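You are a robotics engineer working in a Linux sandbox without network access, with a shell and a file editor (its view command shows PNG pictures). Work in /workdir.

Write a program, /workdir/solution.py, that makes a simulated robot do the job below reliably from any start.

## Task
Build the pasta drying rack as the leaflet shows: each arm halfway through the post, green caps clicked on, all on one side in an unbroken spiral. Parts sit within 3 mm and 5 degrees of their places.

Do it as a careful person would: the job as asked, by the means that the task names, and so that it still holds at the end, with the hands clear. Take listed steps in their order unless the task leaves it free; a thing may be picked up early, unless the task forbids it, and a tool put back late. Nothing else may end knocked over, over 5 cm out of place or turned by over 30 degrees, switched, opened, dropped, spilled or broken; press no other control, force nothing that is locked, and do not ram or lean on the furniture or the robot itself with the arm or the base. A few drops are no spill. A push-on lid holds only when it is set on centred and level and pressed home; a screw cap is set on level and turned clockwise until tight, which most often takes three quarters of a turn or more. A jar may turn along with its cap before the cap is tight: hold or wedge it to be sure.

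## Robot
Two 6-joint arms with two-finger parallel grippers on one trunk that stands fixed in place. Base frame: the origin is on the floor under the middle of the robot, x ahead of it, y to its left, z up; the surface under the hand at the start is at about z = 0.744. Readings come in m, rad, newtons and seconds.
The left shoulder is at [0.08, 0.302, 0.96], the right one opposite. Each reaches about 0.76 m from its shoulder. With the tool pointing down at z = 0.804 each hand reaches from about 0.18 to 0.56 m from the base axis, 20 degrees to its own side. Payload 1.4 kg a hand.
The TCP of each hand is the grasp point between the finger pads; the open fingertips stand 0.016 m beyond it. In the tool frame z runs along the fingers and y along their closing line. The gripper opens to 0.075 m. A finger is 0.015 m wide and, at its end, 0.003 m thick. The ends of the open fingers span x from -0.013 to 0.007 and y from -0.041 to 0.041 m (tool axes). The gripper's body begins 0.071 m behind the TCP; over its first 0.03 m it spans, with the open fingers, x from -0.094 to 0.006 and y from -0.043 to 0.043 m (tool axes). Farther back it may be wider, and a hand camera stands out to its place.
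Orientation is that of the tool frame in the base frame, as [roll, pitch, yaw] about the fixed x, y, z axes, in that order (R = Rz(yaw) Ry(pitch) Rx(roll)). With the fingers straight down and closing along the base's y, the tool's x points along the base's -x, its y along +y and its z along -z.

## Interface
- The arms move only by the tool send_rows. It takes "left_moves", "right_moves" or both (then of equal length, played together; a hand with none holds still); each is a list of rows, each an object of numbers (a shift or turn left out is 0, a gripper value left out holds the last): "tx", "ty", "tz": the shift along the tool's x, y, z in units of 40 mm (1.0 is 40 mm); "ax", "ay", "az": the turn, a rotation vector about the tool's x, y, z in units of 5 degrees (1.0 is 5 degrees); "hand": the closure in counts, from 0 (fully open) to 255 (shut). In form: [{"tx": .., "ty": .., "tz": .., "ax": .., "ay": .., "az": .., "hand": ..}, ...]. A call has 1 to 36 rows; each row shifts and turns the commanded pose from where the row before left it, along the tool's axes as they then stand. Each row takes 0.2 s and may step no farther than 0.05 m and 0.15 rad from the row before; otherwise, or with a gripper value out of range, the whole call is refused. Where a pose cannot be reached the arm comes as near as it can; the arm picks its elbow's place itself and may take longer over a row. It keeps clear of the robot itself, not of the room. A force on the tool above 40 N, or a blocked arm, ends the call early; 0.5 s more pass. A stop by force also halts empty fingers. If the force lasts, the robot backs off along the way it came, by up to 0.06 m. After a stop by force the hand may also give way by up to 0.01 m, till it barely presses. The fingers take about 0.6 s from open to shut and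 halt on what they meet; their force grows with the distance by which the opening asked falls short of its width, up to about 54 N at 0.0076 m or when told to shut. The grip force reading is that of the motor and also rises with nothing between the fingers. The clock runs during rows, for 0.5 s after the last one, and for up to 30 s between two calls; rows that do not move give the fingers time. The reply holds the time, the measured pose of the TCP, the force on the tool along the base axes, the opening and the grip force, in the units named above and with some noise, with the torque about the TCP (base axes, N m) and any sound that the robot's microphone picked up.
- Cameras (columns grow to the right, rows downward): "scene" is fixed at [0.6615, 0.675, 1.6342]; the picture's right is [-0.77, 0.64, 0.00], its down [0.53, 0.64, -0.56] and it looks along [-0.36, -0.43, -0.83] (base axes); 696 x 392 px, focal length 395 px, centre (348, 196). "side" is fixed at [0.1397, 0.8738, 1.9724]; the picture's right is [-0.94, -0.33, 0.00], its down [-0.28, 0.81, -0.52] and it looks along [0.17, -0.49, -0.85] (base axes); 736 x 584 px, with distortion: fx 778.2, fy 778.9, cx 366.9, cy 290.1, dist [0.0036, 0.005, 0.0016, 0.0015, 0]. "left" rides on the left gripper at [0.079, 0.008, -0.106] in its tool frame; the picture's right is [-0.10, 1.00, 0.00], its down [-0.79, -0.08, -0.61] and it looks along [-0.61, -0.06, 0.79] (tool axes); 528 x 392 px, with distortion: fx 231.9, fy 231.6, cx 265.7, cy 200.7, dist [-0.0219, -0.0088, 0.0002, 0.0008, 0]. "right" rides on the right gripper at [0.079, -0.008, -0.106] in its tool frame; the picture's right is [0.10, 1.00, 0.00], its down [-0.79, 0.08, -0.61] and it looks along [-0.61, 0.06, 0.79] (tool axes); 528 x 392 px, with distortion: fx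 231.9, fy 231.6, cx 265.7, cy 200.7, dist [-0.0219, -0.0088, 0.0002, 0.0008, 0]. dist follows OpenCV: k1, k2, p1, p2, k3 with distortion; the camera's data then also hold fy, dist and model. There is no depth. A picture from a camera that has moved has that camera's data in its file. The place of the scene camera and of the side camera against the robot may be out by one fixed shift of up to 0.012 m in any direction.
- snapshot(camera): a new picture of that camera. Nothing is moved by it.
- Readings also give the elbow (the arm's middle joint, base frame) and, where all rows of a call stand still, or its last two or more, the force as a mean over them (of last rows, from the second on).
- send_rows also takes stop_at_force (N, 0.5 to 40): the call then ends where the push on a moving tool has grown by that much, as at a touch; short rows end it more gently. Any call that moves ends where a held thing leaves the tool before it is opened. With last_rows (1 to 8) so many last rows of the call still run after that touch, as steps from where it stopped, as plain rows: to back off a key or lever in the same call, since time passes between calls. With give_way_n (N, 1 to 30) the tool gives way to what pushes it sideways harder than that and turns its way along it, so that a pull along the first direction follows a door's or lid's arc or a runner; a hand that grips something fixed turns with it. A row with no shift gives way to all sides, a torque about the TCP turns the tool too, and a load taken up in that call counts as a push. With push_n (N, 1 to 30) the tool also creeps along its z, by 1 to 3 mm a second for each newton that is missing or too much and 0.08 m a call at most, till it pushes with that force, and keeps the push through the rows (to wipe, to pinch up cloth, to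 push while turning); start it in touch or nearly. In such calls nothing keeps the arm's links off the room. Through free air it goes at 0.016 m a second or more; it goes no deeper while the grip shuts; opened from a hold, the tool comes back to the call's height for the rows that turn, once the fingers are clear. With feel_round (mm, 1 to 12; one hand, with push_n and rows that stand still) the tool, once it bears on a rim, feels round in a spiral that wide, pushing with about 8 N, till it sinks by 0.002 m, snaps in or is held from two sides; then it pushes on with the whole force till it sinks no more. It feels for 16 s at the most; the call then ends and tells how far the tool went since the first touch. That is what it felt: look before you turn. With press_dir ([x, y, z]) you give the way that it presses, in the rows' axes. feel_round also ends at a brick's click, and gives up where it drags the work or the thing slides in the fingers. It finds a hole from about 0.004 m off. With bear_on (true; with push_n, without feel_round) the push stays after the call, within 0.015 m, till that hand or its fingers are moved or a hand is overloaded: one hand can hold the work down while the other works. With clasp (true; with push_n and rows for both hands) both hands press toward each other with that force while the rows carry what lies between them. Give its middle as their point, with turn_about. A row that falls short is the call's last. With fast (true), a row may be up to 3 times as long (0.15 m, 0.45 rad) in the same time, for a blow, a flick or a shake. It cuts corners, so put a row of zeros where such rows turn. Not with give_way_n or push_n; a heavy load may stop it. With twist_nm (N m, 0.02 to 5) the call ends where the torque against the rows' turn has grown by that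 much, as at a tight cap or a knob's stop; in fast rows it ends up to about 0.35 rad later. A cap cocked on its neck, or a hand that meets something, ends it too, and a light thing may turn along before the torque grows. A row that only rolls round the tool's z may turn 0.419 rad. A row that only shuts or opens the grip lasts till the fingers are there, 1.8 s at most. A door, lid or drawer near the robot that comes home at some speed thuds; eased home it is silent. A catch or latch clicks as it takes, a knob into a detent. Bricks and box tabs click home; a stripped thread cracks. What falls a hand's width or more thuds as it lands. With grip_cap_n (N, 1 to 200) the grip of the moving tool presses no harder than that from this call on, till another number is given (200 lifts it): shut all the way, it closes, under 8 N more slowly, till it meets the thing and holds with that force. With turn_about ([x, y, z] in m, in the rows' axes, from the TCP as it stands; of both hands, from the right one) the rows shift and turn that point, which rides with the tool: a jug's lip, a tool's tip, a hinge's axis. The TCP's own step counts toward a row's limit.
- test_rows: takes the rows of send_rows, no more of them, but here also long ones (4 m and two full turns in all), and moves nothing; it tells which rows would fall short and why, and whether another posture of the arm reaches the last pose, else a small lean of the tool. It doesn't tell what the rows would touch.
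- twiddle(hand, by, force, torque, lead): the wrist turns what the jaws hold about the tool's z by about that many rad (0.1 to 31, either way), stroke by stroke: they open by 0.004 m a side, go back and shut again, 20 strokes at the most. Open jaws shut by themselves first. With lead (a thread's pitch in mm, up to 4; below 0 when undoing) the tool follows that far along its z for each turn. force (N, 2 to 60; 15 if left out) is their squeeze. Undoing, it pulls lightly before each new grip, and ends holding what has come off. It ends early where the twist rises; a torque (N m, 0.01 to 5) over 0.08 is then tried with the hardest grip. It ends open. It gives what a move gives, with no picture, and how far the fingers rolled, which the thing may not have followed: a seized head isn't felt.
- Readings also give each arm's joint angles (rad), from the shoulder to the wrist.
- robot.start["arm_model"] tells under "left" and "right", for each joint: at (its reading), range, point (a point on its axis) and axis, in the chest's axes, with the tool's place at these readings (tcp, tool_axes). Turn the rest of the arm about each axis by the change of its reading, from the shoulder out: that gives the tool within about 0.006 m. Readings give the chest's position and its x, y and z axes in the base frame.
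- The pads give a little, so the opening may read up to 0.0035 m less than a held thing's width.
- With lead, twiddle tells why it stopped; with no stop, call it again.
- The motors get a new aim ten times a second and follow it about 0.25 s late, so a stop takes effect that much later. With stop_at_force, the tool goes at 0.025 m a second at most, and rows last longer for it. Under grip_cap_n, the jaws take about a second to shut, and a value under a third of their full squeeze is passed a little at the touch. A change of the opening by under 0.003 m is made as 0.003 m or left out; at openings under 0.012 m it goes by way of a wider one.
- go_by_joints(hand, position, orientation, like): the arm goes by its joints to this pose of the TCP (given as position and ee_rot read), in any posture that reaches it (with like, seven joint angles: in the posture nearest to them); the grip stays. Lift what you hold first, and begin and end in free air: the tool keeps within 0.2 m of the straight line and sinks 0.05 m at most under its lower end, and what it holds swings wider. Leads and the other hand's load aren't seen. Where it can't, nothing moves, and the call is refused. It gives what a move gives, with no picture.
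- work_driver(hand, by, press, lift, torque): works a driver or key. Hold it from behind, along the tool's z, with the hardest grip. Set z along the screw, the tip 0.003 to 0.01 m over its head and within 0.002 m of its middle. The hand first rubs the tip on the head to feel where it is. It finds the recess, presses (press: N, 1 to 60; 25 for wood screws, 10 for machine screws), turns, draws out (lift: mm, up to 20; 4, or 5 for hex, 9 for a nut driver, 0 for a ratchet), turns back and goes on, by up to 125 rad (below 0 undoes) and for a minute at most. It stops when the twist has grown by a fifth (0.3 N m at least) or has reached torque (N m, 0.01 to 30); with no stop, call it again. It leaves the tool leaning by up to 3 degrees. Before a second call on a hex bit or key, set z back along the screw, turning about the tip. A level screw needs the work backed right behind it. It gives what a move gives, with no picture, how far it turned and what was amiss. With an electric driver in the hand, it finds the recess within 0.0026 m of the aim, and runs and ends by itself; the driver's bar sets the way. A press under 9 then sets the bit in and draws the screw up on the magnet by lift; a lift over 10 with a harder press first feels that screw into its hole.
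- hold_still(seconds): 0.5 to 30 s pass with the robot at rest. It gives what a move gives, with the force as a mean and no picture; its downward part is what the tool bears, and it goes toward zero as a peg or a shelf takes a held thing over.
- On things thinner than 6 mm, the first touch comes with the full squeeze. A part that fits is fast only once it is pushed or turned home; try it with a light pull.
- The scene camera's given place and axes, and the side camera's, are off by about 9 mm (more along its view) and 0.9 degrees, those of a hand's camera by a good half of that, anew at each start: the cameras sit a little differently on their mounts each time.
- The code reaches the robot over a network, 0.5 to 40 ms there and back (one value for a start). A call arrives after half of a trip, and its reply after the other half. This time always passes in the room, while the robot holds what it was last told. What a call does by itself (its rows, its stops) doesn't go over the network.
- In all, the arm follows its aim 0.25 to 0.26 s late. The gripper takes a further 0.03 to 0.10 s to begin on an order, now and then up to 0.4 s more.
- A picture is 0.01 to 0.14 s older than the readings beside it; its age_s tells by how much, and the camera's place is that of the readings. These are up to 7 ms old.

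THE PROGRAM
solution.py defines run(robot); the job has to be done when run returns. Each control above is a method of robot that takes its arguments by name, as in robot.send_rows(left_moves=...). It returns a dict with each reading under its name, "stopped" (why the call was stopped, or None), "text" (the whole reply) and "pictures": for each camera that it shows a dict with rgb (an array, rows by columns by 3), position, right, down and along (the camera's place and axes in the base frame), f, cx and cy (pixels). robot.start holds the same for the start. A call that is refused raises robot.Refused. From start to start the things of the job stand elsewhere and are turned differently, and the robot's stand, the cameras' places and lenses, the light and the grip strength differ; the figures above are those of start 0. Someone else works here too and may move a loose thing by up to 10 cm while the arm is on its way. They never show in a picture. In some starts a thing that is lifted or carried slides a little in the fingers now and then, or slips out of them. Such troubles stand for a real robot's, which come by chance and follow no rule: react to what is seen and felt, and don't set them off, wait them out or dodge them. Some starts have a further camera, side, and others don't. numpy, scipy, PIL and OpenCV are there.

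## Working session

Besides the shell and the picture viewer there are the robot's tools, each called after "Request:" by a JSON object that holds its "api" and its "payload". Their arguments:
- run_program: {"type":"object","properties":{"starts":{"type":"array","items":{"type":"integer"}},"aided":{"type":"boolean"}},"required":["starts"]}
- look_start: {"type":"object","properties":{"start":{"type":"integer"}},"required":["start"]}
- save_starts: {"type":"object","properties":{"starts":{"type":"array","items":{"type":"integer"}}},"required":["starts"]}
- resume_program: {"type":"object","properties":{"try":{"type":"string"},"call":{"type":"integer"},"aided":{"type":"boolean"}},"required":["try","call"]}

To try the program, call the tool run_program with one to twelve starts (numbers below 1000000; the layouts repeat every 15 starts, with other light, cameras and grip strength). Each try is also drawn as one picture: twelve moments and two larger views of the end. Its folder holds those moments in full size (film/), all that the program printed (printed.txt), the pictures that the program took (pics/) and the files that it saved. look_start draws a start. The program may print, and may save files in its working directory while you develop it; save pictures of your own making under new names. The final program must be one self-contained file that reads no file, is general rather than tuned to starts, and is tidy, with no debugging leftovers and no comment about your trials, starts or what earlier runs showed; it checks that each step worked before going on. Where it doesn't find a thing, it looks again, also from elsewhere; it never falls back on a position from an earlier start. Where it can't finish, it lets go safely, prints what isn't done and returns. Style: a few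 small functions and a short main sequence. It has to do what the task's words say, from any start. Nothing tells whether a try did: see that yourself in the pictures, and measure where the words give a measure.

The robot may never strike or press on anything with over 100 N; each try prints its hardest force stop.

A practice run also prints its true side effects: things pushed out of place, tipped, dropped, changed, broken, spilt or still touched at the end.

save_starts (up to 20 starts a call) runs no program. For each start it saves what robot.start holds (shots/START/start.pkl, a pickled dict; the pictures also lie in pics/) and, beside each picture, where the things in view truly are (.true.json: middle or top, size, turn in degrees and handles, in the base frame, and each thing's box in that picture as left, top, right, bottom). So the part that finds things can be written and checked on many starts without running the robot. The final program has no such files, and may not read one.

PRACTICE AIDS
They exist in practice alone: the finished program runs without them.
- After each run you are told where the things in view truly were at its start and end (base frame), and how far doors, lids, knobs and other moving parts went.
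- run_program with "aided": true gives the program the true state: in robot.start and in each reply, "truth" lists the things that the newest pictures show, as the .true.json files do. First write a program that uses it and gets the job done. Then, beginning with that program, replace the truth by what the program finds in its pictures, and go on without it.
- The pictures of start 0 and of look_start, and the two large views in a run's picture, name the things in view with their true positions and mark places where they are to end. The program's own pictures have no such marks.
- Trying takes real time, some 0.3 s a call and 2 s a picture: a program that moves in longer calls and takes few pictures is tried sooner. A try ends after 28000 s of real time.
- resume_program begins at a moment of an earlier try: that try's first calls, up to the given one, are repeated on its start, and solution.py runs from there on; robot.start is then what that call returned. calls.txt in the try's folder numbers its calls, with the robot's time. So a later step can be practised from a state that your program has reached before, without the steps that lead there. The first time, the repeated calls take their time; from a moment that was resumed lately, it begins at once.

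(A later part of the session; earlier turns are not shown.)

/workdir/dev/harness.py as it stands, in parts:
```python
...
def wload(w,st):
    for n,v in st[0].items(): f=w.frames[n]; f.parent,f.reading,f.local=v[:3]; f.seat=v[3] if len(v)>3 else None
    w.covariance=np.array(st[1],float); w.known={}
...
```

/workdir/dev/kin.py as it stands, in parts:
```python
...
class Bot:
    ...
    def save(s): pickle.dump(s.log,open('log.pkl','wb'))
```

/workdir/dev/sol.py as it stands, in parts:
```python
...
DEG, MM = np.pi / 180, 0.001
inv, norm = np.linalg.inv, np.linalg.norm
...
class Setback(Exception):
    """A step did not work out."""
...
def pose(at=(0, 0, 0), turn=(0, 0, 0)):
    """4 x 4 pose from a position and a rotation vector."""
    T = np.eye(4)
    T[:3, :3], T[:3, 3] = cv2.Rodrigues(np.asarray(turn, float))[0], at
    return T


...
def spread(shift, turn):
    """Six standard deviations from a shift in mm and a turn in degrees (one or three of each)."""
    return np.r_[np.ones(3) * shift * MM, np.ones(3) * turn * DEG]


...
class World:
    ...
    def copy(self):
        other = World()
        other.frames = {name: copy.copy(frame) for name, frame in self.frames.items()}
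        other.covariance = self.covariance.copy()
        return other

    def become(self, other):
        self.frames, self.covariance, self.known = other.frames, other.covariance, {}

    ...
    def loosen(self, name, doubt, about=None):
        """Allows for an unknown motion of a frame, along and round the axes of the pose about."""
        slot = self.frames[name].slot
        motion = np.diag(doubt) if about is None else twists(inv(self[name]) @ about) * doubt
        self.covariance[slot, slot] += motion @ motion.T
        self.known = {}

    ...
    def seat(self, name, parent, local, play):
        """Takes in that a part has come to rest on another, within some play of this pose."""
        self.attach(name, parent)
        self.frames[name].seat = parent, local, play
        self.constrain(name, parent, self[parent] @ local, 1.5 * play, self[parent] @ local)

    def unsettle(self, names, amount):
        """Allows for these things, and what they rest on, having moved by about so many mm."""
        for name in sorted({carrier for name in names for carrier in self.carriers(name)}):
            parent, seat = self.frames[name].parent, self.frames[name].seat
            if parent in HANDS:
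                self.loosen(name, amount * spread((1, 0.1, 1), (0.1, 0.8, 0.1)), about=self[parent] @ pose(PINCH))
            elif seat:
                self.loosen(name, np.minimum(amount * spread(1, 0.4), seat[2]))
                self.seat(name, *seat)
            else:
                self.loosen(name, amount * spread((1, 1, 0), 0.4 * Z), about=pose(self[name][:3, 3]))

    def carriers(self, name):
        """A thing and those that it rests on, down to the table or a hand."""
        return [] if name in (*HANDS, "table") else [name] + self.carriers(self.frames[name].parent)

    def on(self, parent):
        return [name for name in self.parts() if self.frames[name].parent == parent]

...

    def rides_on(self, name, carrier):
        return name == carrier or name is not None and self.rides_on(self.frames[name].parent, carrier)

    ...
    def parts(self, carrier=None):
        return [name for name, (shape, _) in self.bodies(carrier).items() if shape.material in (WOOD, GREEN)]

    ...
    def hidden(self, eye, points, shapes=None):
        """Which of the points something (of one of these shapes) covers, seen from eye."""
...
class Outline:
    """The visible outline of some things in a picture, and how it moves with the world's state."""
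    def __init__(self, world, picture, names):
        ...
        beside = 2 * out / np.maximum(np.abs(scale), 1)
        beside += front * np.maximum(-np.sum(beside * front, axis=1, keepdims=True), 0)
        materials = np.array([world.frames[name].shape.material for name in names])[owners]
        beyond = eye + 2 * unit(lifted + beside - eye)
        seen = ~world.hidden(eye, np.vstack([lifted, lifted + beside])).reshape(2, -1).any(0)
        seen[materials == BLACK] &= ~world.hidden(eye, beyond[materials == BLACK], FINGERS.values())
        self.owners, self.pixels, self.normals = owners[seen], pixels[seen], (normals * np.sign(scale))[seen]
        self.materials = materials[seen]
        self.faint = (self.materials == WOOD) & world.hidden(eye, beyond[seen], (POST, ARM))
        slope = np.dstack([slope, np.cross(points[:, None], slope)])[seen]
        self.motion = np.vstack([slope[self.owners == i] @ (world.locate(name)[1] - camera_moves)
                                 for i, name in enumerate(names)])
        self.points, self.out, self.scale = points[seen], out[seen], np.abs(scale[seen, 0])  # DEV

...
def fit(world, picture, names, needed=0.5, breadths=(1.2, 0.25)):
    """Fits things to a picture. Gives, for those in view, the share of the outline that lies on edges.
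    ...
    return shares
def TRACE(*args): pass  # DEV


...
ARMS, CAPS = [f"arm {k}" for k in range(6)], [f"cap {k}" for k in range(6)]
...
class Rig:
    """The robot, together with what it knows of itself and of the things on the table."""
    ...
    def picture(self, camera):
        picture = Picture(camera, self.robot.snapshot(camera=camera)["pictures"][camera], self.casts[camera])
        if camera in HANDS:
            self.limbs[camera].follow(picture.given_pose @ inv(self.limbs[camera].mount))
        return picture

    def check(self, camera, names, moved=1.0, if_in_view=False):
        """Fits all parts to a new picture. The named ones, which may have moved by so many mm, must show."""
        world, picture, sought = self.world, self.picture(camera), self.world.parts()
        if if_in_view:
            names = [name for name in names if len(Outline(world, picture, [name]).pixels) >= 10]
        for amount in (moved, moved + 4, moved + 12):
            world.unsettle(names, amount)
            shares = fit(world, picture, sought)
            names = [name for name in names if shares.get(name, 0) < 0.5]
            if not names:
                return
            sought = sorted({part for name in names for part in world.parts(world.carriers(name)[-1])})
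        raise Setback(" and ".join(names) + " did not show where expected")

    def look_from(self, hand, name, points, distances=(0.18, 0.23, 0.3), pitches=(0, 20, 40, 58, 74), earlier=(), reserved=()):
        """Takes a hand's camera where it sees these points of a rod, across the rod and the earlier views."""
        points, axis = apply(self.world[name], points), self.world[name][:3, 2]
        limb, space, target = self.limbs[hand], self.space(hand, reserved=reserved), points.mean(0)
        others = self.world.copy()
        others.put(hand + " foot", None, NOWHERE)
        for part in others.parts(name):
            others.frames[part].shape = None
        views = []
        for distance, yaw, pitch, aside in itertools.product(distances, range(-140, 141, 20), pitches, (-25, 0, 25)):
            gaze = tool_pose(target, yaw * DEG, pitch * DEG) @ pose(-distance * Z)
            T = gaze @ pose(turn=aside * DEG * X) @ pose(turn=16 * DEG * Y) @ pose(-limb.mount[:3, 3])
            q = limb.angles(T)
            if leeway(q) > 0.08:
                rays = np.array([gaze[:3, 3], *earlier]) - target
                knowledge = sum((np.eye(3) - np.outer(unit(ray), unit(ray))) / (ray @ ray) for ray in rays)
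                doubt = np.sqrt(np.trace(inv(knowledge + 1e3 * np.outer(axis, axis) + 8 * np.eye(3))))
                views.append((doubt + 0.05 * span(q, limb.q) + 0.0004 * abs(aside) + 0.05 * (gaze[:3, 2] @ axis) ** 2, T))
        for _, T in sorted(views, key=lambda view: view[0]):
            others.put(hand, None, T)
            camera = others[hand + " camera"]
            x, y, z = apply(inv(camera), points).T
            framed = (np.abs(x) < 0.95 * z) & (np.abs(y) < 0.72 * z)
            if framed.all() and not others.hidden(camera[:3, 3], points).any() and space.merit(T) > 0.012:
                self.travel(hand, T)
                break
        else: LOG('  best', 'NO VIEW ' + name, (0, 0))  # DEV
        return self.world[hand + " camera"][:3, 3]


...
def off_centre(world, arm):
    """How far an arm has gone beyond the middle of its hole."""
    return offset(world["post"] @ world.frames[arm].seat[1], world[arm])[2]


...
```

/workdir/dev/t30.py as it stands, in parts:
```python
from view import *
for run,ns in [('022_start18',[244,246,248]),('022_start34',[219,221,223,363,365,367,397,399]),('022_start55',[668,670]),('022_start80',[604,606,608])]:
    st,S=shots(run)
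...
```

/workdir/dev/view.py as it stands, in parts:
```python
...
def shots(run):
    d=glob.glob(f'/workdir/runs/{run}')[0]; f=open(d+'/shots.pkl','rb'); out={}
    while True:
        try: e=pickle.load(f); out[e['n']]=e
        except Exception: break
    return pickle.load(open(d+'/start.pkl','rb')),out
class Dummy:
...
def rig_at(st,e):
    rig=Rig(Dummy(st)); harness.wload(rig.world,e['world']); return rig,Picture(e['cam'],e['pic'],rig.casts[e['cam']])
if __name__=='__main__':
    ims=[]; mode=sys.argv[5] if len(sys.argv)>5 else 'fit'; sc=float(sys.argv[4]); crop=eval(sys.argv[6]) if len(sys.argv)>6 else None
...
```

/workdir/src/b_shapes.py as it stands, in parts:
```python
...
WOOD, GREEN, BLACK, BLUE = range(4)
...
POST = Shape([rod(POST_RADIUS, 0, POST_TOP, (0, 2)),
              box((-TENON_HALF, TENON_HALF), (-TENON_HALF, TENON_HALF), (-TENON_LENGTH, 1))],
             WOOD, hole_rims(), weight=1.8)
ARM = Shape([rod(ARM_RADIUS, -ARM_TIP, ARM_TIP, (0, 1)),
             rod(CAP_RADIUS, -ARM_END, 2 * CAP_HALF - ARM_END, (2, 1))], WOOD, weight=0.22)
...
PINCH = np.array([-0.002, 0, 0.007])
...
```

```bash
cd /workdir; cat > dev/acc.py <<'E'
"""acc.py RUNGLOB [from step]: true against estimated centring of each threaded arm over time"""
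from view import *
def rack(e):
    T=e['truth'] or []; P=[t for t in T if t['name'].endswith('post')]; out={}
    if not P or P[0]['tilt']>1: return out
    for t in T:
        if t['name'].endswith('rack arm') and norm(np.subtract(t['centre'],P[0]['centre'])[:2])<.1 and t['centre'][2]>.85:
            k=int(round((t['centre'][2]-P[0]['centre'][2]-.0005)/.024)); a=(t['yaw']+90)*DEG
            out[k]=np.subtract(t['centre'],P[0]['centre'])[:2]@[np.cos(a),np.sin(a)]/MM+4
    return out
if __name__=='__main__':
  for run in sorted(glob.glob('/workdir/runs/'+sys.argv[1])):
    ck=glob.glob(run+f'/ck_*_step{sys.argv[2]}.pkl')
    if not ck: continue
    n0=int(ck[0].split('ck_')[1].split('_')[0]); st,S=shots(run.split('/')[-1]); rig=Rig(Dummy(st)); w=rig.world; print(run[-11:]); N=[n for n in S if n>n0]
    for n,m in zip(N,N[1:]):
        harness.wload(w,S[m]['world']); est={int(round((w.frames[a].seat[1][2,3]/MM-122)/24)):off_centre(w,a)/MM for a in ARMS if w.frames[a].seat and w.frames[a].seat[0]=='post'}; t=rack(S[n])
        print(f'  #{n} {S[n]["cam"][0]}',' '.join(f'{t.get(k,np.nan):5.1f}/{est[k]:<5.1f}' for k in sorted(est)))
E
cd dev; python3 acc.py '022_start[15][68]' 17; grep -A60 'STEP 17' ../runs/022_start81/out.txt | grep -v '^    #\|settle' | head -24 | cut -c1-200
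```

```text
022_start16
  #696 l  -2.0/-0.9   -2.3/-2.2   -1.0/-1.1    0.9/0.8     2.7/2.2     0.4/0.2  
  #698 l  -2.0/-1.1   -2.3/-2.3   -1.0/-1.2    0.9/1.5     2.7/2.5     0.4/0.3  
  #701 r  -2.0/-1.8   -2.3/-2.4   -1.0/-1.2    0.9/0.9     2.7/2.3     0.4/-0.4 
  #703 r  -2.0/-1.8   -2.3/-2.5   -1.0/-1.2    0.9/1.1     2.7/2.4     0.4/-0.4 
  #707 r  -2.0/-1.3   -2.3/-2.4   -1.0/-1.1    0.9/1.1     2.7/2.4     0.4/-0.3 
  #709 r  -2.0/-1.3   -2.3/-2.3   -1.0/-1.1    0.9/1.1     2.7/2.4     0.4/-0.4 
  #714 l  -2.0/-0.5   -2.7/-2.3   -1.0/-1.1    0.9/1.1     2.7/2.2    -0.2/-0.2 
  #718 l  -2.0/-0.3   -2.3/-2.3   -1.0/-1.2    0.9/1.1     2.7/2.2     0.4/-0.1 
  #721 l  -2.0/-1.2   -2.3/-2.2   -1.0/-1.2    0.9/1.2     2.7/2.3     0.4/-0.1 
  #726 r  -2.0/-1.4   -2.3/-1.6   -1.0/-1.2    0.9/1.2     2.7/2.3     0.4/-0.0 
  #728 r  -2.0/-1.5   -2.3/-1.4   -1.0/-1.2    0.9/1.2     2.7/2.3     0.4/-0.0 
  #733 l  -2.0/-1.6   -2.3/0.0    -1.0/-1.2    0.9/1.1     2.7/2.3     0.4/-0.0 
  #737 l  -2.0/-1.7    0.9/0.2    -1.0/-1.2    0.9/1.1     2.7/2.3     0.4/0.0  
  #740 l  -2.0/-1.8    0.9/1.0    -1.0/-1.2    0.9/1.1     2.7/2.3     0.4/0.0  
  #745 l  -2.0/-1.7    0.9/0.9    -1.0/-1.2    0.9/1.1     2.7/2.3     0.4/0.1  
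  #747 l  -2.0/-1.7    0.9/1.0    -1.0/-1.2    0.9/1.1     2.7/2.1     0.4/0.1  
  #752 r  -2.0/-1.7    0.9/0.8    -1.0/-1.2    0.9/1.1     1.8/-0.3    0.4/0.1  
  #755 r  -2.0/-1.7    0.9/0.8    -1.0/-1.2    0.9/1.1    -0.5/-1.0    0.4/0.1  
  #758 r  -2.0/-1.7    0.9/0.8    -1.0/-1.2    0.9/1.1    -0.5/-1.0    0.4/0.1  
  #762 l  -2.0/-1.5    0.9/0.4    -1.0/-0.8    0.9/1.1    -0.5/-0.8    0.4/0.2  
  #764 l  -2.0/-1.5    0.9/0.2    -1.0/-1.0    0.9/1.1    -0.5/-0.5    0.4/0.7  
  #767 r  -2.0/-1.8    0.9/0.6    -1.0/-0.9    0.9/1.1    -0.5/-1.0    0.4/0.2  
  #769 r  -2.0/-1.8    0.9/0.6    -1.0/-0.9    0.9/1.2    -0.5/-0.9    0.4/0.3  
  #773 r  -2.0/-1.2    0.9/0.6    -1.0/-0.9    0.9/1.2    -0.5/-0.9    0.4/0.3  
  #775 r  -2.0/-0.6    0.9/0.7    -1.0/-0.9    0.9/1.2    -0.5/-1.0    0.4/0.2  
  #780 l  -1.0/0.2     0.9/0.7    -1.0/-0.9    0.9/1.3    -0.5/-0.9   -0.2/0.2  
  #782 l   0.0/0.1     0.9/0.7    -1.0/-1.0    0.9/1.3    -0.5/-0.9    0.4/0.2  
  #785 l   0.0/-0.1    0.9/0.7    -1.0/-1.0    0.9/1.3    -0.5/-0.9    0.4/0.3  
  #789 l   0.0/0.2     0.9/0.5    -1.0/-0.7    0.9/1.4    -0.5/-0.9    0.4/0.4  
  #791 l   0.0/0.1     0.9/0.3    -1.0/-0.8    0.9/0.8    -0.5/-0.7    0.4/0.9  
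  #794 r   0.0/-0.3    0.9/0.7    -1.0/-0.7    0.9/0.9    -0.5/-0.9    0.4/0.4  
022_start18
  #789 l  -3.0/-1.7   -5.8/-6.8   -0.2/-0.7    1.0/1.5    -1.0/-0.4   -6.0/2.6  
  #791 l  -3.0/-1.8   -5.8/-6.5   -0.2/-0.7    1.0/1.2    -1.0/-0.4   -6.0/3.0  
  #794 r  -3.0/-2.6   -5.8/-5.9   -0.2/-0.6    1.0/1.4    -1.0/-0.8   -6.0/-0.4 
  #796 r  -3.0/-2.6   -5.8/-5.8   -0.2/-0.6    1.0/1.7    -1.0/-0.6   -6.0/-1.2 
  #800 l  -3.0/-2.5   -5.8/-5.7   -0.2/-0.5    1.0/1.8    -1.0/-0.6   -6.0/-1.2 
  #802 l  -3.0/-2.5   -5.8/-5.7   -0.2/-0.5    1.0/1.8    -1.0/-0.6   -6.0/-1.2 
  #806 r  -3.0/-2.3   -5.8/-5.7   -0.2/-0.5    1.0/1.6    -1.0/-0.5   -6.0/-3.8 
  #811 s  -3.0/-2.0   -5.8/-5.7   -0.2/-0.5    1.0/1.7    -1.0/-0.5   -6.0/-4.5 
  #812 s  -3.0/-2.7   -5.8/-5.7   -0.2/-0.5    1.0/1.7    -1.0/-0.6   -6.0/-5.5 
  #813 l  -3.0/-2.6   -5.8/-5.7   -0.2/-0.5    1.0/1.8    -1.0/-0.6   -6.0/-5.5 
  #814 r  -3.0/-2.6   -5.8/-5.8   -0.2/-0.5    1.0/1.8    -1.0/-0.6   -6.0/-5.6 
  #816 l  -3.0/-2.2   -5.8/-5.9   -0.2/-0.2    1.0/1.8    -1.0/-0.6   -6.0/-5.4 
  #818 l  -3.0/-2.1   -5.8/-5.9   -0.2/-0.3    1.0/1.5    -1.0/-0.2   -6.0/-6.5 
  #821 r  -3.0/-2.6   -5.8/-5.5   -0.2/-0.1    1.0/1.7    -1.0/-1.0   -6.0/-6.3 
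  #823 r  -3.0/-2.6   -5.8/-5.4   -0.2/-0.1    1.0/1.8    -1.0/-0.8   -6.0/-6.3 
  #827 l  -3.0/-2.8   -5.8/-5.4   -0.2/-0.1    1.0/1.8    -1.0/-0.8   -6.0/-6.3 
  #829 l  -3.0/-2.8   -5.8/-5.4   -0.2/-0.1    1.0/1.8    -1.0/-0.8   -6.0/-6.3 
  #832 r  -3.0/-2.5   -5.8/-5.4   -0.2/-0.1    1.0/1.8    -1.0/-0.8   -6.0/-6.3 
  #837 s  -2.0/-1.5   -5.8/-5.4   -0.2/-0.1    1.0/1.8    -1.0/-0.8   -6.0/-6.3 
  #838 s  -2.0/-2.4   -5.8/-5.5   -0.2/-0.1    1.0/1.8    -1.0/-0.8   -6.0/-6.3 
  #839 l  -2.0/-2.4   -5.8/-5.5   -0.2/-0.1    1.0/1.8    -1.0/-0.8   -6.0/-6.3 
  #840 r  -2.0/-2.4   -5.8/-5.5   -0.2/-0.1    1.0/1.8    -1.0/-0.8   -6.0/-6.3 
  #842 l  -2.0/-1.8   -5.8/-5.9   -0.2/-0.2    1.0/1.8    -1.0/-0.8   -6.0/-6.1 
  #845 l  -2.0/-1.8   -5.8/-5.9   -0.2/-0.3    1.0/1.4    -1.0/-0.7   -6.0/-6.9 
  #848 r  -2.0/-2.4   -5.8/-5.6   -0.2/-0.2    1.0/1.7    -1.0/-1.2   -6.0/-6.5 
  #850 r  -2.0/-2.4   -5.8/-5.5   -0.2/-0.1    1.0/1.8    -1.0/-1.0   -6.0/-6.5 
  #854 l  -2.0/-2.4   -5.8/-5.5   -0.2/-0.2    1.0/1.7    -1.0/-1.0   -6.0/-6.5 
  #856 l  -2.0/-2.1   -5.8/-5.5   -0.2/-0.2    1.0/1.6    -1.0/-1.1   -6.0/-6.5 
  #862 r  -2.0/-0.2   -5.8/-5.7   -1.0/-0.3    1.0/1.7    -1.0/-0.9   -6.0/-6.3 
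  #865 r   0.0/-0.3   -5.8/-5.7   -1.0/-0.3    1.0/1.7    -1.0/-0.8   -6.0/-6.3 
  #868 r   0.0/0.3    -5.8/-5.8   -1.0/-0.3    1.0/1.7    -1.0/-0.8   -6.0/-6.2 
  #873 r   0.0/0.2    -5.8/-5.5   -1.0/-0.3    1.0/1.6    -1.0/-0.8   -6.0/-6.2 
  #875 r   0.0/0.2    -5.8/-5.3   -1.0/-0.3    1.0/1.6    -1.0/-0.8   -6.0/-6.2 
  #879 l   0.0/0.2    -5.8/-0.4   -1.0/-0.4    1.0/1.6    -1.0/-0.9   -6.0/-6.1 
  #881 l   0.0/0.1    -1.4/-0.0   -0.2/-0.4    1.0/1.6    -1.0/-0.9   -6.0/-6.1 
  #883 l   0.0/0.1    -0.5/-0.4   -0.2/-0.5    2.0/1.6    -0.0/-0.9   -6.0/-6.1 
  #886 l   0.0/0.1    -0.5/-0.4   -1.0/-0.5    1.0/1.6    -1.0/-0.9   -6.0/-6.1 
  #891 r   0.0/0.1    -0.5/-0.3   -1.0/-0.5    1.0/2.0    -1.0/-0.9   -6.0/-6.1 
  #893 r   0.0/0.1    -0.5/-0.4   -1.0/-0.5    1.0/2.0    -1.0/-0.9   -6.0/-6.1 
  #898 l   0.0/0.1    -0.5/-0.2   -1.0/-0.5    0.9/0.6    -1.0/-0.9   -6.0/-6.1 
  #901 l   0.9/0.1     0.8/-0.2    0.4/-0.5    2.0/0.1    -0.5/-0.9   -6.3/-6.1 
  #904 l   0.9/0.1     0.8/-0.1    0.4/-0.5    0.0/0.1    -0.5/-0.9   -6.2/-6.1 
  #907 l  -0.1/0.1    -0.1/-0.1   -0.2/-0.5   -0.1/0.1    -0.1/-0.9   -5.4/-6.0 
  #913 l  -0.1/0.1    -0.1/-0.1   -0.2/-0.5   -0.1/-0.6   -0.1/-0.9   -5.4/-6.5 
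  #915 l  -0.1/0.1    -0.1/-0.1   -0.2/-0.5   -0.1/-0.7   -0.1/-0.8   -5.4/-6.6 
  #918 r  -0.1/0.1    -0.1/-0.1   -0.2/-0.5   -0.1/-0.7   -0.1/-0.8   -5.4/-0.6 
  #921 r   0.9/0.1     0.8/-0.1   -0.2/-0.5   -0.1/-0.8   -0.1/-0.8   -1.0/-0.7 
  #924 r   0.0/0.1    -0.5/-0.1   -1.0/-0.5   -1.1/-0.8   -1.0/-0.8   -1.0/-0.3 
  #927 l   0.0/0.4    -0.5/0.2    -1.0/-0.3   -1.1/-0.8   -1.0/-0.8   -1.0/-0.4 
  #929 l   0.0/0.5    -0.5/0.2    -1.0/-0.5   -1.1/-1.6   -1.0/-0.3   -1.0/-1.4 
  #932 r   0.0/0.1    -0.5/0.4    -1.0/-0.2   -1.1/-1.0   -1.0/-1.1   -1.0/-1.0 
022_start58
  #719 l  -8.0/-6.3   -1.4/-1.0   -0.2/-0.7   -1.1/-1.3   -0.1/-0.7    1.8/1.0  
  #721 l  -8.0/-6.3   -1.4/-1.2   -0.2/-0.6   -1.1/-1.5   -0.1/-0.2    1.8/1.3  
  #725 r  -8.0/-7.1   -1.4/-1.7   -0.2/-0.2   -1.1/-1.6   -0.1/-0.5    1.8/0.8  
  #727 r  -8.0/-7.0   -1.4/-1.6   -0.2/-0.1   -1.1/-1.6   -0.1/-0.4    1.8/1.0  
  #731 l  -8.0/-7.2   -1.4/-1.6   -0.2/-0.1   -1.1/-1.7   -0.1/-0.5    1.8/1.0  
  #733 l  -8.0/-6.8   -1.4/-1.6   -0.2/-0.1   -1.1/-1.7   -0.1/-0.4    1.8/1.0  
  #738 r  -7.0/0.4    -1.4/-1.6   -0.2/-0.2   -1.1/-1.6   -0.1/-0.5    1.8/0.9  
  #740 r   0.0/0.3    -1.4/-1.7   -0.2/-0.3   -1.1/-1.7   -0.1/-0.5    1.8/0.9  
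  #743 r   0.0/0.3    -1.4/-1.7   -0.2/-0.3   -1.1/-1.7   -0.1/-0.5    1.8/0.9  
  #748 l   0.0/0.3    -1.4/-0.9   -0.2/-0.3   -1.1/-1.7   -0.1/-0.5    1.8/1.0  
  #750 l   0.0/0.3    -1.4/-0.9   -0.2/-0.3   -1.1/-1.7   -0.1/-0.5    1.8/1.0  
  #755 r   0.0/0.4    -1.4/0.5    -0.2/-0.3   -1.1/-1.8   -0.1/-0.5    1.8/1.0  
  #761 r   0.0/0.4     1.8/0.7    -0.2/-0.3   -1.1/-1.8   -0.1/-0.5    1.8/1.0  
  #764 r   0.0/0.4     1.8/0.4    -0.2/-0.3   -1.1/-1.9   -0.1/-0.5    1.8/1.0  
  #770 l   0.0/0.4     1.8/1.2    -0.2/-0.3   -1.1/-2.0   -0.1/-0.5    1.8/1.0  
  #772 l   0.0/0.4     1.8/1.5    -0.2/-0.3   -1.1/-2.6   -0.1/-0.5    1.8/1.0  
  #776 r   0.0/0.4     1.8/1.6    -0.2/-0.3   -1.0/-0.6    0.9/-0.5    1.8/1.0  
  #779 r   0.0/0.4     1.8/1.6    -0.2/-0.3    1.0/-0.1    0.8/-0.5    1.8/1.0  
  #781 r   0.0/0.4     1.8/1.7     0.6/-0.3    2.0/-0.5    0.9/-0.5    1.8/1.0  
  #784 r   0.0/0.4     1.8/1.8    -0.2/-0.3    2.0/0.5    -0.1/-0.6    1.8/1.0  
  #788 l   0.0/-0.1    1.8/1.3    -0.2/-0.9    2.0/1.6    -0.1/-0.5    1.8/1.0  
  #790 l   0.0/-0.1    1.8/1.2    -0.2/-0.7    2.0/1.4    -0.1/-0.2    1.8/1.3  
  #794 r   0.0/0.1     1.8/1.2    -0.2/-0.2    2.0/1.3    -0.1/-0.7    1.8/0.8  
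STEP 17 true_up [] call 900 t 1168 real 1896
   see#902 left  b:91 p:94 c0:100 c1:92 c2:100 c3:41 c4:98 c5:100 a0:95 a1:91 a2:98 a3:90 a4:99 a5:91 | b[-3,9,-2]y66t0 p[-3,7,-1]y157t0
   see#904 left  b:100 p:91 c0:67 c3:30 c4:84 c5:82 a0:91 a1:94 a2:86 a3:97 a4:96 a5:86 | b[-2,8,-2]y66t0 p[-2,7,-1]y157t0
   see#907 right b:100 p:85 c1:86 c2:95 c3:100 a0:97 a1:93 a2:97 a3:92 a4:94 a5:81 | b[-3,8,-2]y66t0 p[-3,7,0]y157t0
   see#910 right b:100 p:83 c3:49 c4:100 a1:94 a2:96 a3:84 a4:91 a5:79 | b[-3,8,-2]y66t0 p[-3,6,0]y157t0
off [-1.3 -4.1  2.3 -1.9 -1.3 -3.6]
  best hold arm 1 (11, 0)
   see#914 right b:99 p:90 a0:88 a1:59 a2:76 a3:96 a4:100 | b[-3,7,-2]y66t0 p[-3,6,0]y157t0
   see#916 right b:100 p:96 c0:30 a0:87 a1:45 a2:77 a3:100 a4:100 | b[-2,7,-2]y66t0 p[-3,6,0]y157t0
   see#916 right a0:89 a1:87 a2:82 a3:100 a4:100 b:100 c0:30 p:97 | b[-2,7,-2]y66t0 p[-2,6,0]y157t0
   see#920 left  b:100 p:93 c0:62 c1:78 c2:100 c3:100 c4:100 c5:86 a0:92 a1:82 a2:72 a3:95 a4:92 a5:97 | b[-3,8,-2]y66t0 p[-2,7,0]y157t0
  centre -3.0
   see#922 left  b:100 p:89 c0:62 c2:100 c3:100 c4:100 c5:89 a0:87 a1:80 a2:72 a3:90 a4:93 a5:96 | b[-3,8,-2]y66t0 p[-3,7,0]y157t0 a1[-2,7,-1]
  centre 0.2
   see#925 left  b:100 p:92 c0:78 c1:100 c2:100 c3:100 c4:100 c5:86 a0:92 a1:92 a2:86 a3:97 a4:92 a5:94 | b[-3,8,-2]y66t0 p[-3,6,0]y157t0
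  centre end -0.6
  best hold arm 2 (11, 0)
   see#930 right b:100 p:96 c2:100 a0:97 a1:86 a2:98 a3:85 a4:96 a5:71 | b[-3,8,-2]y66t0 p[-3,7,0]y157t0
   see#932 right b:100 p:96 c2:100 c5:50 a0:92 a1:91 a2:98 a3:86 a4:98 a5:87 | b[-3,8,-2]y66t0 p[-3,6,0]y157t0
   see#939 left  b:98 p:98 c0:88 c1:100 c3:96 c4:98 c5:92 a0:100 a1:92 a2:94 a3:97 a4:100 a5:97 | b[-3,8,-2]y66t0 p[-3,7,0]y157t0
  centre 2.6
   see#941 left  b:98 p:98 c1:85 c3:93 c4:98 c5:92 a0:100 a1:94 a2:98 a3:91 a4:100 a5:97 | b[-3,8,-2]y66t0 p[-3,7,0]y157t0 a2[-2,7,-1]
  centre -0.4
```

```bash
cd /workdir; ls runs/022_start16 runs/022_start16/film | grep -v ck_ | head -40; python3 -c "
from PIL import Image
import glob
for f in glob.glob('runs/022_start16/*.png'): print(f,Image.open(f).size)"
```

```text
runs/022_start16:
calls.pkl
calls.txt
film
film.png
out.txt
pics
printed.txt
shots.pkl
solution.py
start.pkl

runs/022_start16/film:
00_0s.png
01_30s.png
02_78s.png
03_123s.png
04_175s.png
05_249s.png
06_389s.png
07_514s.png
08_635s.png
09_742s.png
10_914s.png
11_1065s.png
runs/022_start16/film.png (1280, 1000)
```

```bash
cd /workdir; python3 -c "
from PIL import Image
Image.open('runs/022_start16/film.png').crop((0,500,1280,1000)).resize((1920,750),Image.LANCZOS).save('tmp/a.png')"
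```

```text
(no output)
```

View /workdir/tmp/a.png

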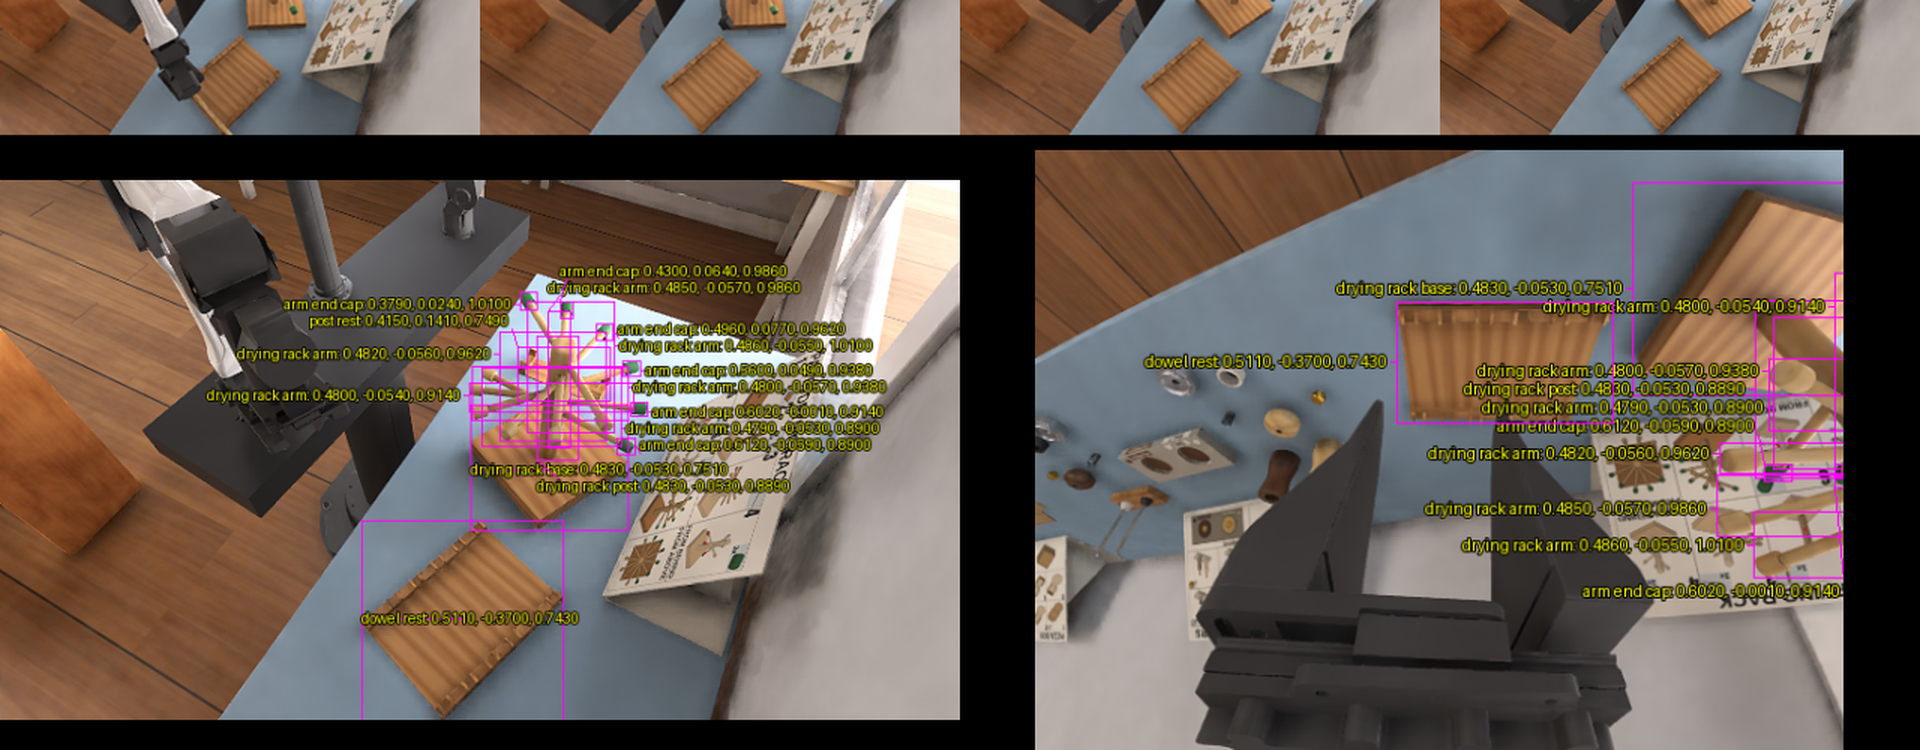

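```bash
cd /workdir; for r in 81 18 16 55; do grep -B9 'SETBACK.*\(centre_and\|look_from\)' runs/022_start$r/out.txt | grep -v settle | cut -c1-150 | tail -22; done
```

```text
   see#1002 right b:100 p:100 a3:91 a4:94 | b[-2,7,-1]y66t0 p[-3,6,0]y157t0
   see#1002 right  | 
   see#1002 right  | 
SETBACK arm 5 did not show where expected ['true_up', 'centre_and_let_go', 'check']
--
    #1041 t1378 send l n5 [ 402.5  107.7 1051.9] F [-4.8, 1.5, -3.0] w 0.0445
   see#1042 left  b:96 p:88 c0:100 c1:100 c3:100 c4:97 c5:82 a0:98 a1:97 a2:84 a3:90 a4:86 a5:89 | b[-2,8,-1]y66t0 p[-2,8,0]y158t0
    #1043 t1380 send l n5 [ 414.5  100.8 1030.7] F [-5.2, 2.0, -1.7] w 0.0445
    #1044 t1381 send l n2 [ 414.5  100.4 1030.2] F [-0.4, 1.5, -0.5] w 0.0187
  best NO VIEW arm 5 (0, 0)
   see#1045 right b:100 p:100 a3:92 a4:100 | b[-2,8,-1]y66t0 p[-3,8,0]y158t0
   see#1045 right a3:100 a4:100 b:100 p:100 | b[-2,7,-1]y66t0 p[-3,8,0]y158t0
   see#1045 right a3:100 a4:100 b:100 p:100 | b[-2,8,-1]y66t0 p[-3,8,0]y158t0
SETBACK arm 5 did not show where expected ['true_up', 'centre_and_let_go', 'check']
--
    #1074 t1425 send l n1 [ 413.9  101.5 1030. ] F [-0.2, -0.3, -0.7] w 0.0187
    #1075 t1426 send l n1 [ 414.   101.5 1030. ] F [0.1, -0.8, -0.2] w 0.0187
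    #1076 t1426 send l n1 [ 413.9  102.2 1030.1] F [-0.4, -1.2, -0.7] w 0.0187
   see#1077 right b:100 p:100 a3:92 a4:98 | b[-2,7,-1]y66t0 p[-3,7,0]y158t0
   see#1077 right  | 
   see#1077 right  | 
SETBACK arm 5 did not show where expected ['true_up', 'centre_and_let_go', 'check']
    #803 t1075 send l n5 [389.7  29.9 907.6] F [-0.1, 0.0, 0.4] w 0.0439
    #804 t1076 send l n1 [391.9  30.4 907.1] F [-0.4, -0.9, 0.9] w 0.0439
    #805 t1077 send l n2 [391.6  30.1 906.4] F [-1.4, 1.4, 0.3] w 0.0187
  best NO VIEW arm 0 (0, 0)
   see#806 right b:100 p:100 a3:100 a4:93 a5:100 | b[-2,0,-2]y-113t0 p[-2,0,-1]y158t0
   see#806 right a3:100 a4:93 a5:100 b:100 p:100 | b[-2,0,-2]y-113t0 p[-3,0,-1]y158t0
   see#806 right a3:100 a4:94 a5:100 b:100 p:100 | b[-2,0,-2]y-113t0 p[-3,0,-1]y158t0
SETBACK arm 0 did not show where expected ['true_up', 'centre_and_let_go', 'check']
--
    #828 t1118 send l n5 [370.1  25.4 921.8] F [-0.6, 0.0, 0.2] w 0.0436
   see#829 left  b:81 p:71 c0:47 c2:40 c4:78 c5:46 a0:85 a1:57 a2:83 a3:97 a4:56 | b[-1,0,-2]y-113t0 p[-1,0,-2]y158t0
    #830 t1120 send l n5 [390.1  29.2 906.4] F [-3.2, 4.1, -0.1] w 0.0436
    #831 t1122 send l n2 [390.1  29.2 906.2] F [-0.3, 1.4, 0.3] w 0.0187
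  best NO VIEW arm 0 (0, 0)
   see#832 right b:100 p:100 a3:100 a4:87 a5:100 | b[-2,0,-2]y-113t0 p[-2,0,-2]y158t0
   see#832 right a3:100 a4:87 a5:100 b:100 p:100 | b[-2,1,-2]y-113t0 p[-2,0,-2]y158t0
   see#832 right a3:100 a4:88 a5:100 b:100 p:100 | b[-1,1,-2]y-113t0 p[-2,0,-2]y158t0
SETBACK arm 0 did not show where expected ['true_up', 'centre_and_let_go', 'check']
  swing -51.8 -51.5 [0.1 0.4 0.2]
    #368 t465 send l n2 [531.7  66.8 921.9] F [-6.2, 0.0, -0.1] w 0.0189
  swing 3.0 3.7 [-0.2 -0.3 -0.2]
    #369 t466 send l n2 [534.3  65.7 922.1] F [3.0, 0.4, 0.1] w 0.044
    #370 t468 send l n6 [544.2 105.1 949.3] F [-11.5, 0.0, -2.7] w 0.044
    #371 t471 send l n10 [ 467.3   74.2 1010.4] F [5.3, -0.6, 1.8] w 0.044
   see#372 left  b:100 p:45 c0:100 c2:100 c3:91 a0:90 a1:93 a2:46 | b[-3,5,-1]y-154t0 p[-6,4,2]y-155t0
   see#372 left  a0:91 a1:93 a2:36 b:100 c0:100 c2:100 c3:92 p:44 | b[-3,5,-1]y-154t0 p[-6,4,2]y-155t0
   see#372 left  a0:91 a1:94 a2:35 b:100 c0:100 c2:100 c3:91 p:38 | b[-3,5,-1]y-154t0 p[-6,4,2]y-155t0
SETBACK post did not show where expected ['mount_arm', 'facing', 'turn_rack', 'centre_and_let_go', 'check']
    #138 t174 send r n6 [ 263.  -228.7  814.6] F [0.1, 0.1, -1.0] w 0.0189
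  best thread arm 0 (27, 4)
    #139 t180 send l n25 [ 277.9  383.  1065.1] F [0.0, 0.1, -0.2] w 0.0681
    #140 t186 send r n23 [ 573.4 -318.2  891.8] F [0.3, -0.5, 1.3] w 0.0189
   see#141 right a0:100 | a0[0,-4,-1]
    #142 t190 send l n17 [568.7  32.8 961.7] F [4.7, 0.1, 0.4] w 0.0681
   see#143 left  p:100 a0:97 | p[0,-4,0]y-92t0 a0[-1,-6,-1]
    #144 t192 send r n2 [ 565.5 -305.7  888.3] F [1.2, -0.5, 0.2] w 0.0189
    #145 t194 send l n5 [570.  -30.7 956.2] F [3.1, -0.4, -0.6] w 0.0681
SETBACK the left arm did not get where it was sent ['mount_first_arm', 'mount_arm', 'thread_arm', 'look_from', 'travel', 'follow']
```

```bash
cd /workdir/dev; python3 view.py 022_start16 "[372]" 1 2.2 fit; python3 - <<'E'
from view import *
st,S=shots('022_start16')
for n in (364,372,376):
  if n in S: print(n,[(t['name'][-4:],t['centre'],t['yaw'],t['tilt']) for t in S[n]['truth'] if t['name'][-4:] in('post','base') or t['centre'][2]>.8 and 'arm'==t['name'][-3:]])
E
grep -A3 '#145 ' ../runs/022_start55/out.txt | cut -c1-300; cat t17.py | head -30
```

```text
   left  b:32 p:85 c0:9 c2:100 c3:89 a0:88 a1:96 a2:73 a3:59 a4:86 a5:71
372 [('base', [0.482, -0.048, 0.751], -154.0, 0), ('post', [0.483, -0.048, 0.889], -155.0, 0), (' arm', [0.479, -0.051, 0.89], -50.0, 90), (' arm', [0.48, -0.054, 0.914], -22.0, 90), (' arm', [0.483, -0.053, 0.938], 10.0, 90)]
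    #145 t194 send l n5 [570.  -30.7 956.2] F [3.1, -0.4, -0.6] w 0.0681
SETBACK the left arm did not get where it was sent ['mount_first_arm', 'mount_arm', 'thread_arm', 'look_from', 'travel', 'follow']
    #146 t195 send r n2 [ 573.  -315.7  892.1] F [-4.7, 1.2, 1.1] w 0.0189
    #147 t196 go_b l n0 [569.9 -31.2 954.6] F [5.1, -1.9, -0.1] w 0.0681
from mock import *
np.set_printoptions(precision=3,suppress=True,linewidth=200)
def why(sp,T,full=0):
    l=sp.limb; q=l.angles(T)
    if leeway(q)<0.03: j=np.argmin(np.minimum(q-JOINT_MIN,JOINT_MAX-q)); return ('J',0,int(j)) if full else f'J{j}'
    *links,tool=l.poses(q); hand=[(s,tool@A) for s,A in sp.riders]; links=list(zip(LINKS,links)); arm=Group(hand+links[2:4]); P=np.vstack(arm.points)
    v=dict(g=(P[:,2]-sp.ground[cells(P)]).min(),t=arm.gap(sp.things,.04),r=arm.gap(sp.robot,.055)-.015,s=Group(hand).gap(Group(links[:2]),.055)-.015); k=min(v,key=v.get)
    if full and k in 'rt':
        G=sp.robot if k=='r' else sp.things; nm=lambda s:next((n for n,x in dict(vars(sol),f1=FINGERS[1],f2=FINGERS[-1],**{f'l{i}':x for i,x in enumerate(LINKS)}).items() if x is s))
        g={(nm(a[0]),nm(s),i):Group([a]).gap(Group([(s,inv(A))]),.06) for a in hand+links[2:4] for i,(s,A,_) in enumerate(G.bodies)}; return k,round(v[k]/MM),min(g,key=g.get)
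    return (k,round(v[k]/MM),'') if full else f'{k}{v[k]/MM:.0f}'
if __name__=='__main__':
  for s in (5,18,80):
    rig=make(s); w=rig.world; park(rig,*HANDS)
    if s==5: sp=rig.space(LEFT,width=POST_OPENING); print([why(sp,raised(w['post']@rod_grasp(a,95,-90,POST_PINCH),.008)) for a in(100,115,130,145,160)],[w[c][:2,3] for c in CAPS])
    else:
        sp=rig.space(RIGHT,width=OPENING)
        for a in ARMS[::5]: print(s,w[a][:3,3],w[a][:3,2],[why(sp,raised(w[a]@rod_grasp(-129,p,from_the_top(w[a])),.008)) for p in(40,55,70,85,100)])
```

View /workdir/tmp/a.png

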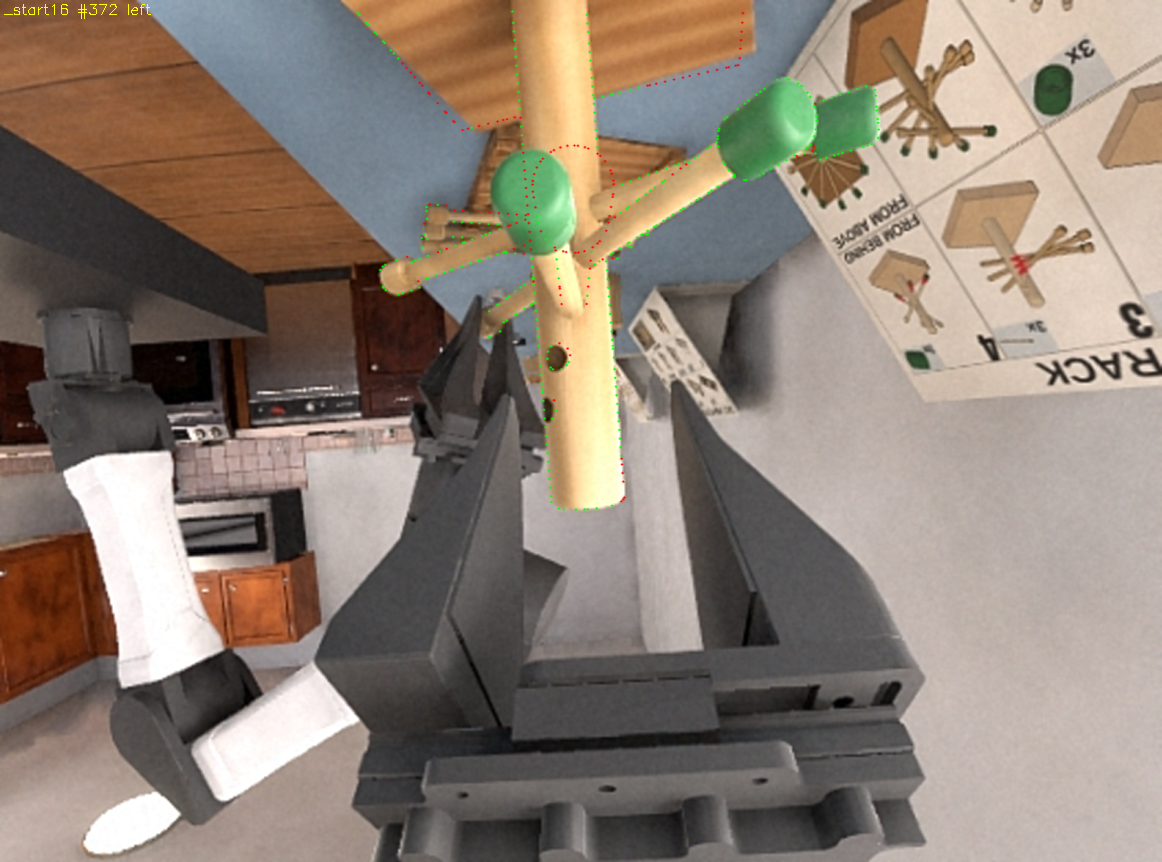

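```bash
cd /workdir; dev/e <<'E'
sub('c','''        """Allows for these things, and what they rest on, having moved by about so many mm."""
        for name in sorted({carrier for name in names for carrier in self.carriers(name)}):
            parent, seat = self.frames[name].parent, self.frames[name].seat
            if parent in HANDS:
                self.loosen(name, amount * spread((1, 0.1, 1), (0.1, 0.8, 0.1)), about=self[parent] @ pose(PINCH))
''','''        """Allows for these things having moved by about so many mm, along with all that they jostle."""
        shaken = {carrier for name in names for carrier in self.carriers(name)}
        for name in sorted(shaken.union(self.on("post") if "post" in shaken else [])):
            parent, seat = self.frames[name].parent, self.frames[name].seat
            if parent in HANDS:
                slid = min(amount, self.frames[name].shape.radius / 4 / MM)
                self.loosen(name, slid * spread((1, 0.1, 1), (0.1, 0.8, 0.1)), about=self[parent] @ pose(PINCH))
''')
sub('c','''        self.faint = (self.materials == WOOD) & world.hidden(eye, beyond[seen], (POST, ARM))
''','''        glossy_end = np.sum(front * np.array([world[name][:3, 2] for name in names])[owners], axis=1)[seen] > 0.5
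        wood_behind = world.hidden(eye, beyond[seen], (POST, ARM))
        self.faint = (self.materials == WOOD) & wood_behind | (self.materials == GREEN) & glossy_end
''')
sub('c','''    def rides_on(''','''    def doubt(self, name):
        return np.sqrt(self.covariance.diagonal()[self.frames[name].slot].clip(0))

    def rides_on(''')
cut('g','        world, picture, sought = self.world','    def look_from','''        world, picture = self.world, self.picture(camera)
        if if_in_view:
            names = [name for name in names if len(Outline(world, picture, [name]).pixels) >= 10]
        world.unsettle(names, moved)
        shares = fit(world, picture, world.parts())
        for name in names:
            if shares.get(name, 0) < 0.5 and not fit_nearby(world, picture, name):
                raise Setback(name + " did not show where expected")
        return picture

''')
sub('c','def TRACE(','''

def fit_nearby(world, picture, name):
    """Seeks a thing near its expected place: alone, and together with all that it is joined to."""
    for amount, sought in itertools.product((3, 9), (world.parts(world.carriers(name)[-1]), [name])):
        trial = world.copy()
        trial.unsettle([name], amount)
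        if fit(trial, picture, sought, needed=0.6).get(name, 0) >= 0.6:
            world.become(trial)
            return True
    return False
def TRACE(''')
E
cd dev; cat > t36.py <<'E'
from acc import *
cal.VERB=False; sol.TRACE=lambda *a:0
def rack2(e):
    out=rack(e); P=[t for t in e['truth'] if t['name'].endswith('post')][0]
    for t in e['truth']:
        k=int(round((t['centre'][2]-P['centre'][2]-.0005)/.024))
        if t['name'].endswith('cap') and k in out: out[k]=(out[k]+norm(np.subtract(t['centre'],P['centre'])[:2])/MM-129)/2
    return out
A=[];B=[]
for run in ['022_start16','022_start18','022_start34','022_start55','022_start58','022_start81']:
    n0=int(glob.glob(f'/workdir/runs/{run}/ck_*_step17.pkl')[0].split('ck_')[1].split('_')[0]); st,S=shots(run); N=[n for n in S if n>n0][:4]; V=[];W=[]; t={}
    for n in N:
        rig,p=rig_at(st,S[n]); w=rig.world; t.update(rack2(S[n])); arms=sorted(ARMS,key=lambda a:w[a][2,3])
        w.unsettle(arms,2); fit(w,p,w.parts()); v=[];sd=[]
        for a in arms:
            u=w.copy(); u.loosen(a,spread(5*Z,0)); sh=fit(u,p,u.parts(a)); v.append(off_centre(u,a)/MM); sd.append(u.doubt(a)[2]/MM)
        V.append(v); W.append(sd)
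    t=np.array([t[k] for k in range(6)]); print(run,t)
    for v,s in zip(V,W): print('   ',np.round(v-t,1),np.round(s,1))
    A.append(np.median(V,0)-t); B.append(np.average(V,0,np.array(W)**-2.)-t)
print(np.mean(A),np.std(A),np.abs(A).max(),np.std(B),np.abs(B).max())
E
python3 t36.py
```

```text
022_start16 [-1.9  -2.29 -1.1   1.33  2.38  0.7 ]
    [ 0.7  0.1  0.1  0.4 -0.  -0.2] [0.7 0.8 0.4 0.7 0.9 0.5]
    [ 1.1 -0.7 -0.5  0.4  0.5  0.1] [5.4 1.3 0.7 0.8 0.5 0.9]
    [-0.5 -0.4  0.2 -0.  -0.2 -1.6] [1.  0.5 0.8 1.3 0.8 0.7]
    [ 0.1 -0.2 -1.  -0.5 -0.3 -0.8] [5.4 5.4 2.1 0.8 0.6 0.5]
022_start18 [-2.65 -5.49 -0.26  1.14 -0.55 -5.92]
    [ 0.2 -0.4  0.4  1.9  1.   3.1] [0.6 0.7 0.4 0.9 1.  0.6]
    [ 0.9 -1.2 -0.3  0.   0.3 -1.6] [5.4 5.4 0.6 1.  0.7 0.8]
    [-0.2 -0.7 -0.4  1.3 -1.   7.8] [1.  0.5 0.8 1.3 0.7 2.2]
    [ 0.1 -0.3 -0.3 -0.   0.7  0.2] [5.4 5.4 5.4 0.9 0.7 0.7]
022_start34 [-2.54 -1.38 -0.4  -0.76 -0.33  1.61]
    [-0.7 -0.4  1.2  1.7  1.5  0.6] [0.7 0.7 0.4 1.  1.  0.5]
    [-0.2 -0.4  0.2  0.7  1.4  0.2] [5.4 5.4 0.5 0.9 0.6 0.6]
    [ 0.2  0.   0.7  0.9  0.8 -0.9] [0.9 0.5 0.7 1.1 0.7 0.6]
    [-0.3 -0.1  0.6  0.4  0.7  0.3] [4.5 5.4 5.4 0.6 1.1 0.6]
022_start55 [ 2.13 -2.23  0.21  0.83  3.47 -0.8 ]
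    [-0.5 -1.4  0.   0.5  0.3  0.3] [0.6 0.7 0.4 0.8 1.  0.5]
    [-0.5 -1.5 -1.  -0.   0.3  0.2] [5.4 5.4 0.7 0.8 0.5 1. ]
    [-0.4 -0.8 -0.5 -0.  -0.1 -0.7] [1.  0.5 0.8 1.3 0.8 1. ]
    [-1.1 -0.7 -1.8 -0.   0.2  0.2] [5.4 5.4 2.  0.8 0.6 0.6]
022_start58 [-7.89 -1.    0.21 -1.26  0.08  1.5 ]
    [-0.4 -0.3 -0.9  0.2  0.4 -0.9] [0.7 1.  0.6 0.7 1.5 1.3]
    [ 1.6 -0.  -0.7 -0.4 -1.4 -0.1] [5.5 5.4 0.6 0.9 1.6 0.6]
    [ 0.3 -0.7 -0.1  0.4  0.1 -1. ] [1.  0.5 0.8 1.2 0.7 0.6]
    [ 0.8 -0.7 -0.4 -0.1 -0.9  0.4] [4.2 5.4 5.4 0.6 1.1 0.6]
022_start81 [-0.91 -3.34  1.77 -1.83 -1.38 -7.28]
    [ 0.1 -1.9  0.7  1.7  1.9  2.2] [0.7 0.8 0.4 0.9 1.1 0.5]
    [ 0.2 -1.7  0.  -0.1  1.9  0.1] [5.4 5.4 0.7 0.9 1.8 0.7]
    [-0.3 -0.9 -0.4 -0.4 -0.  -0.5] [0.9 0.5 0.7 1.  0.6 0.7]
    [-0.3 -0.7 -0.1 -0.   0.8  0.7] [5.4 5.4 0.8 0.9 0.7 0.7]
0.025290581824907163 0.6184149567490256 1.6122503470999678 0.5517780186364144 1.3087847747937111
```

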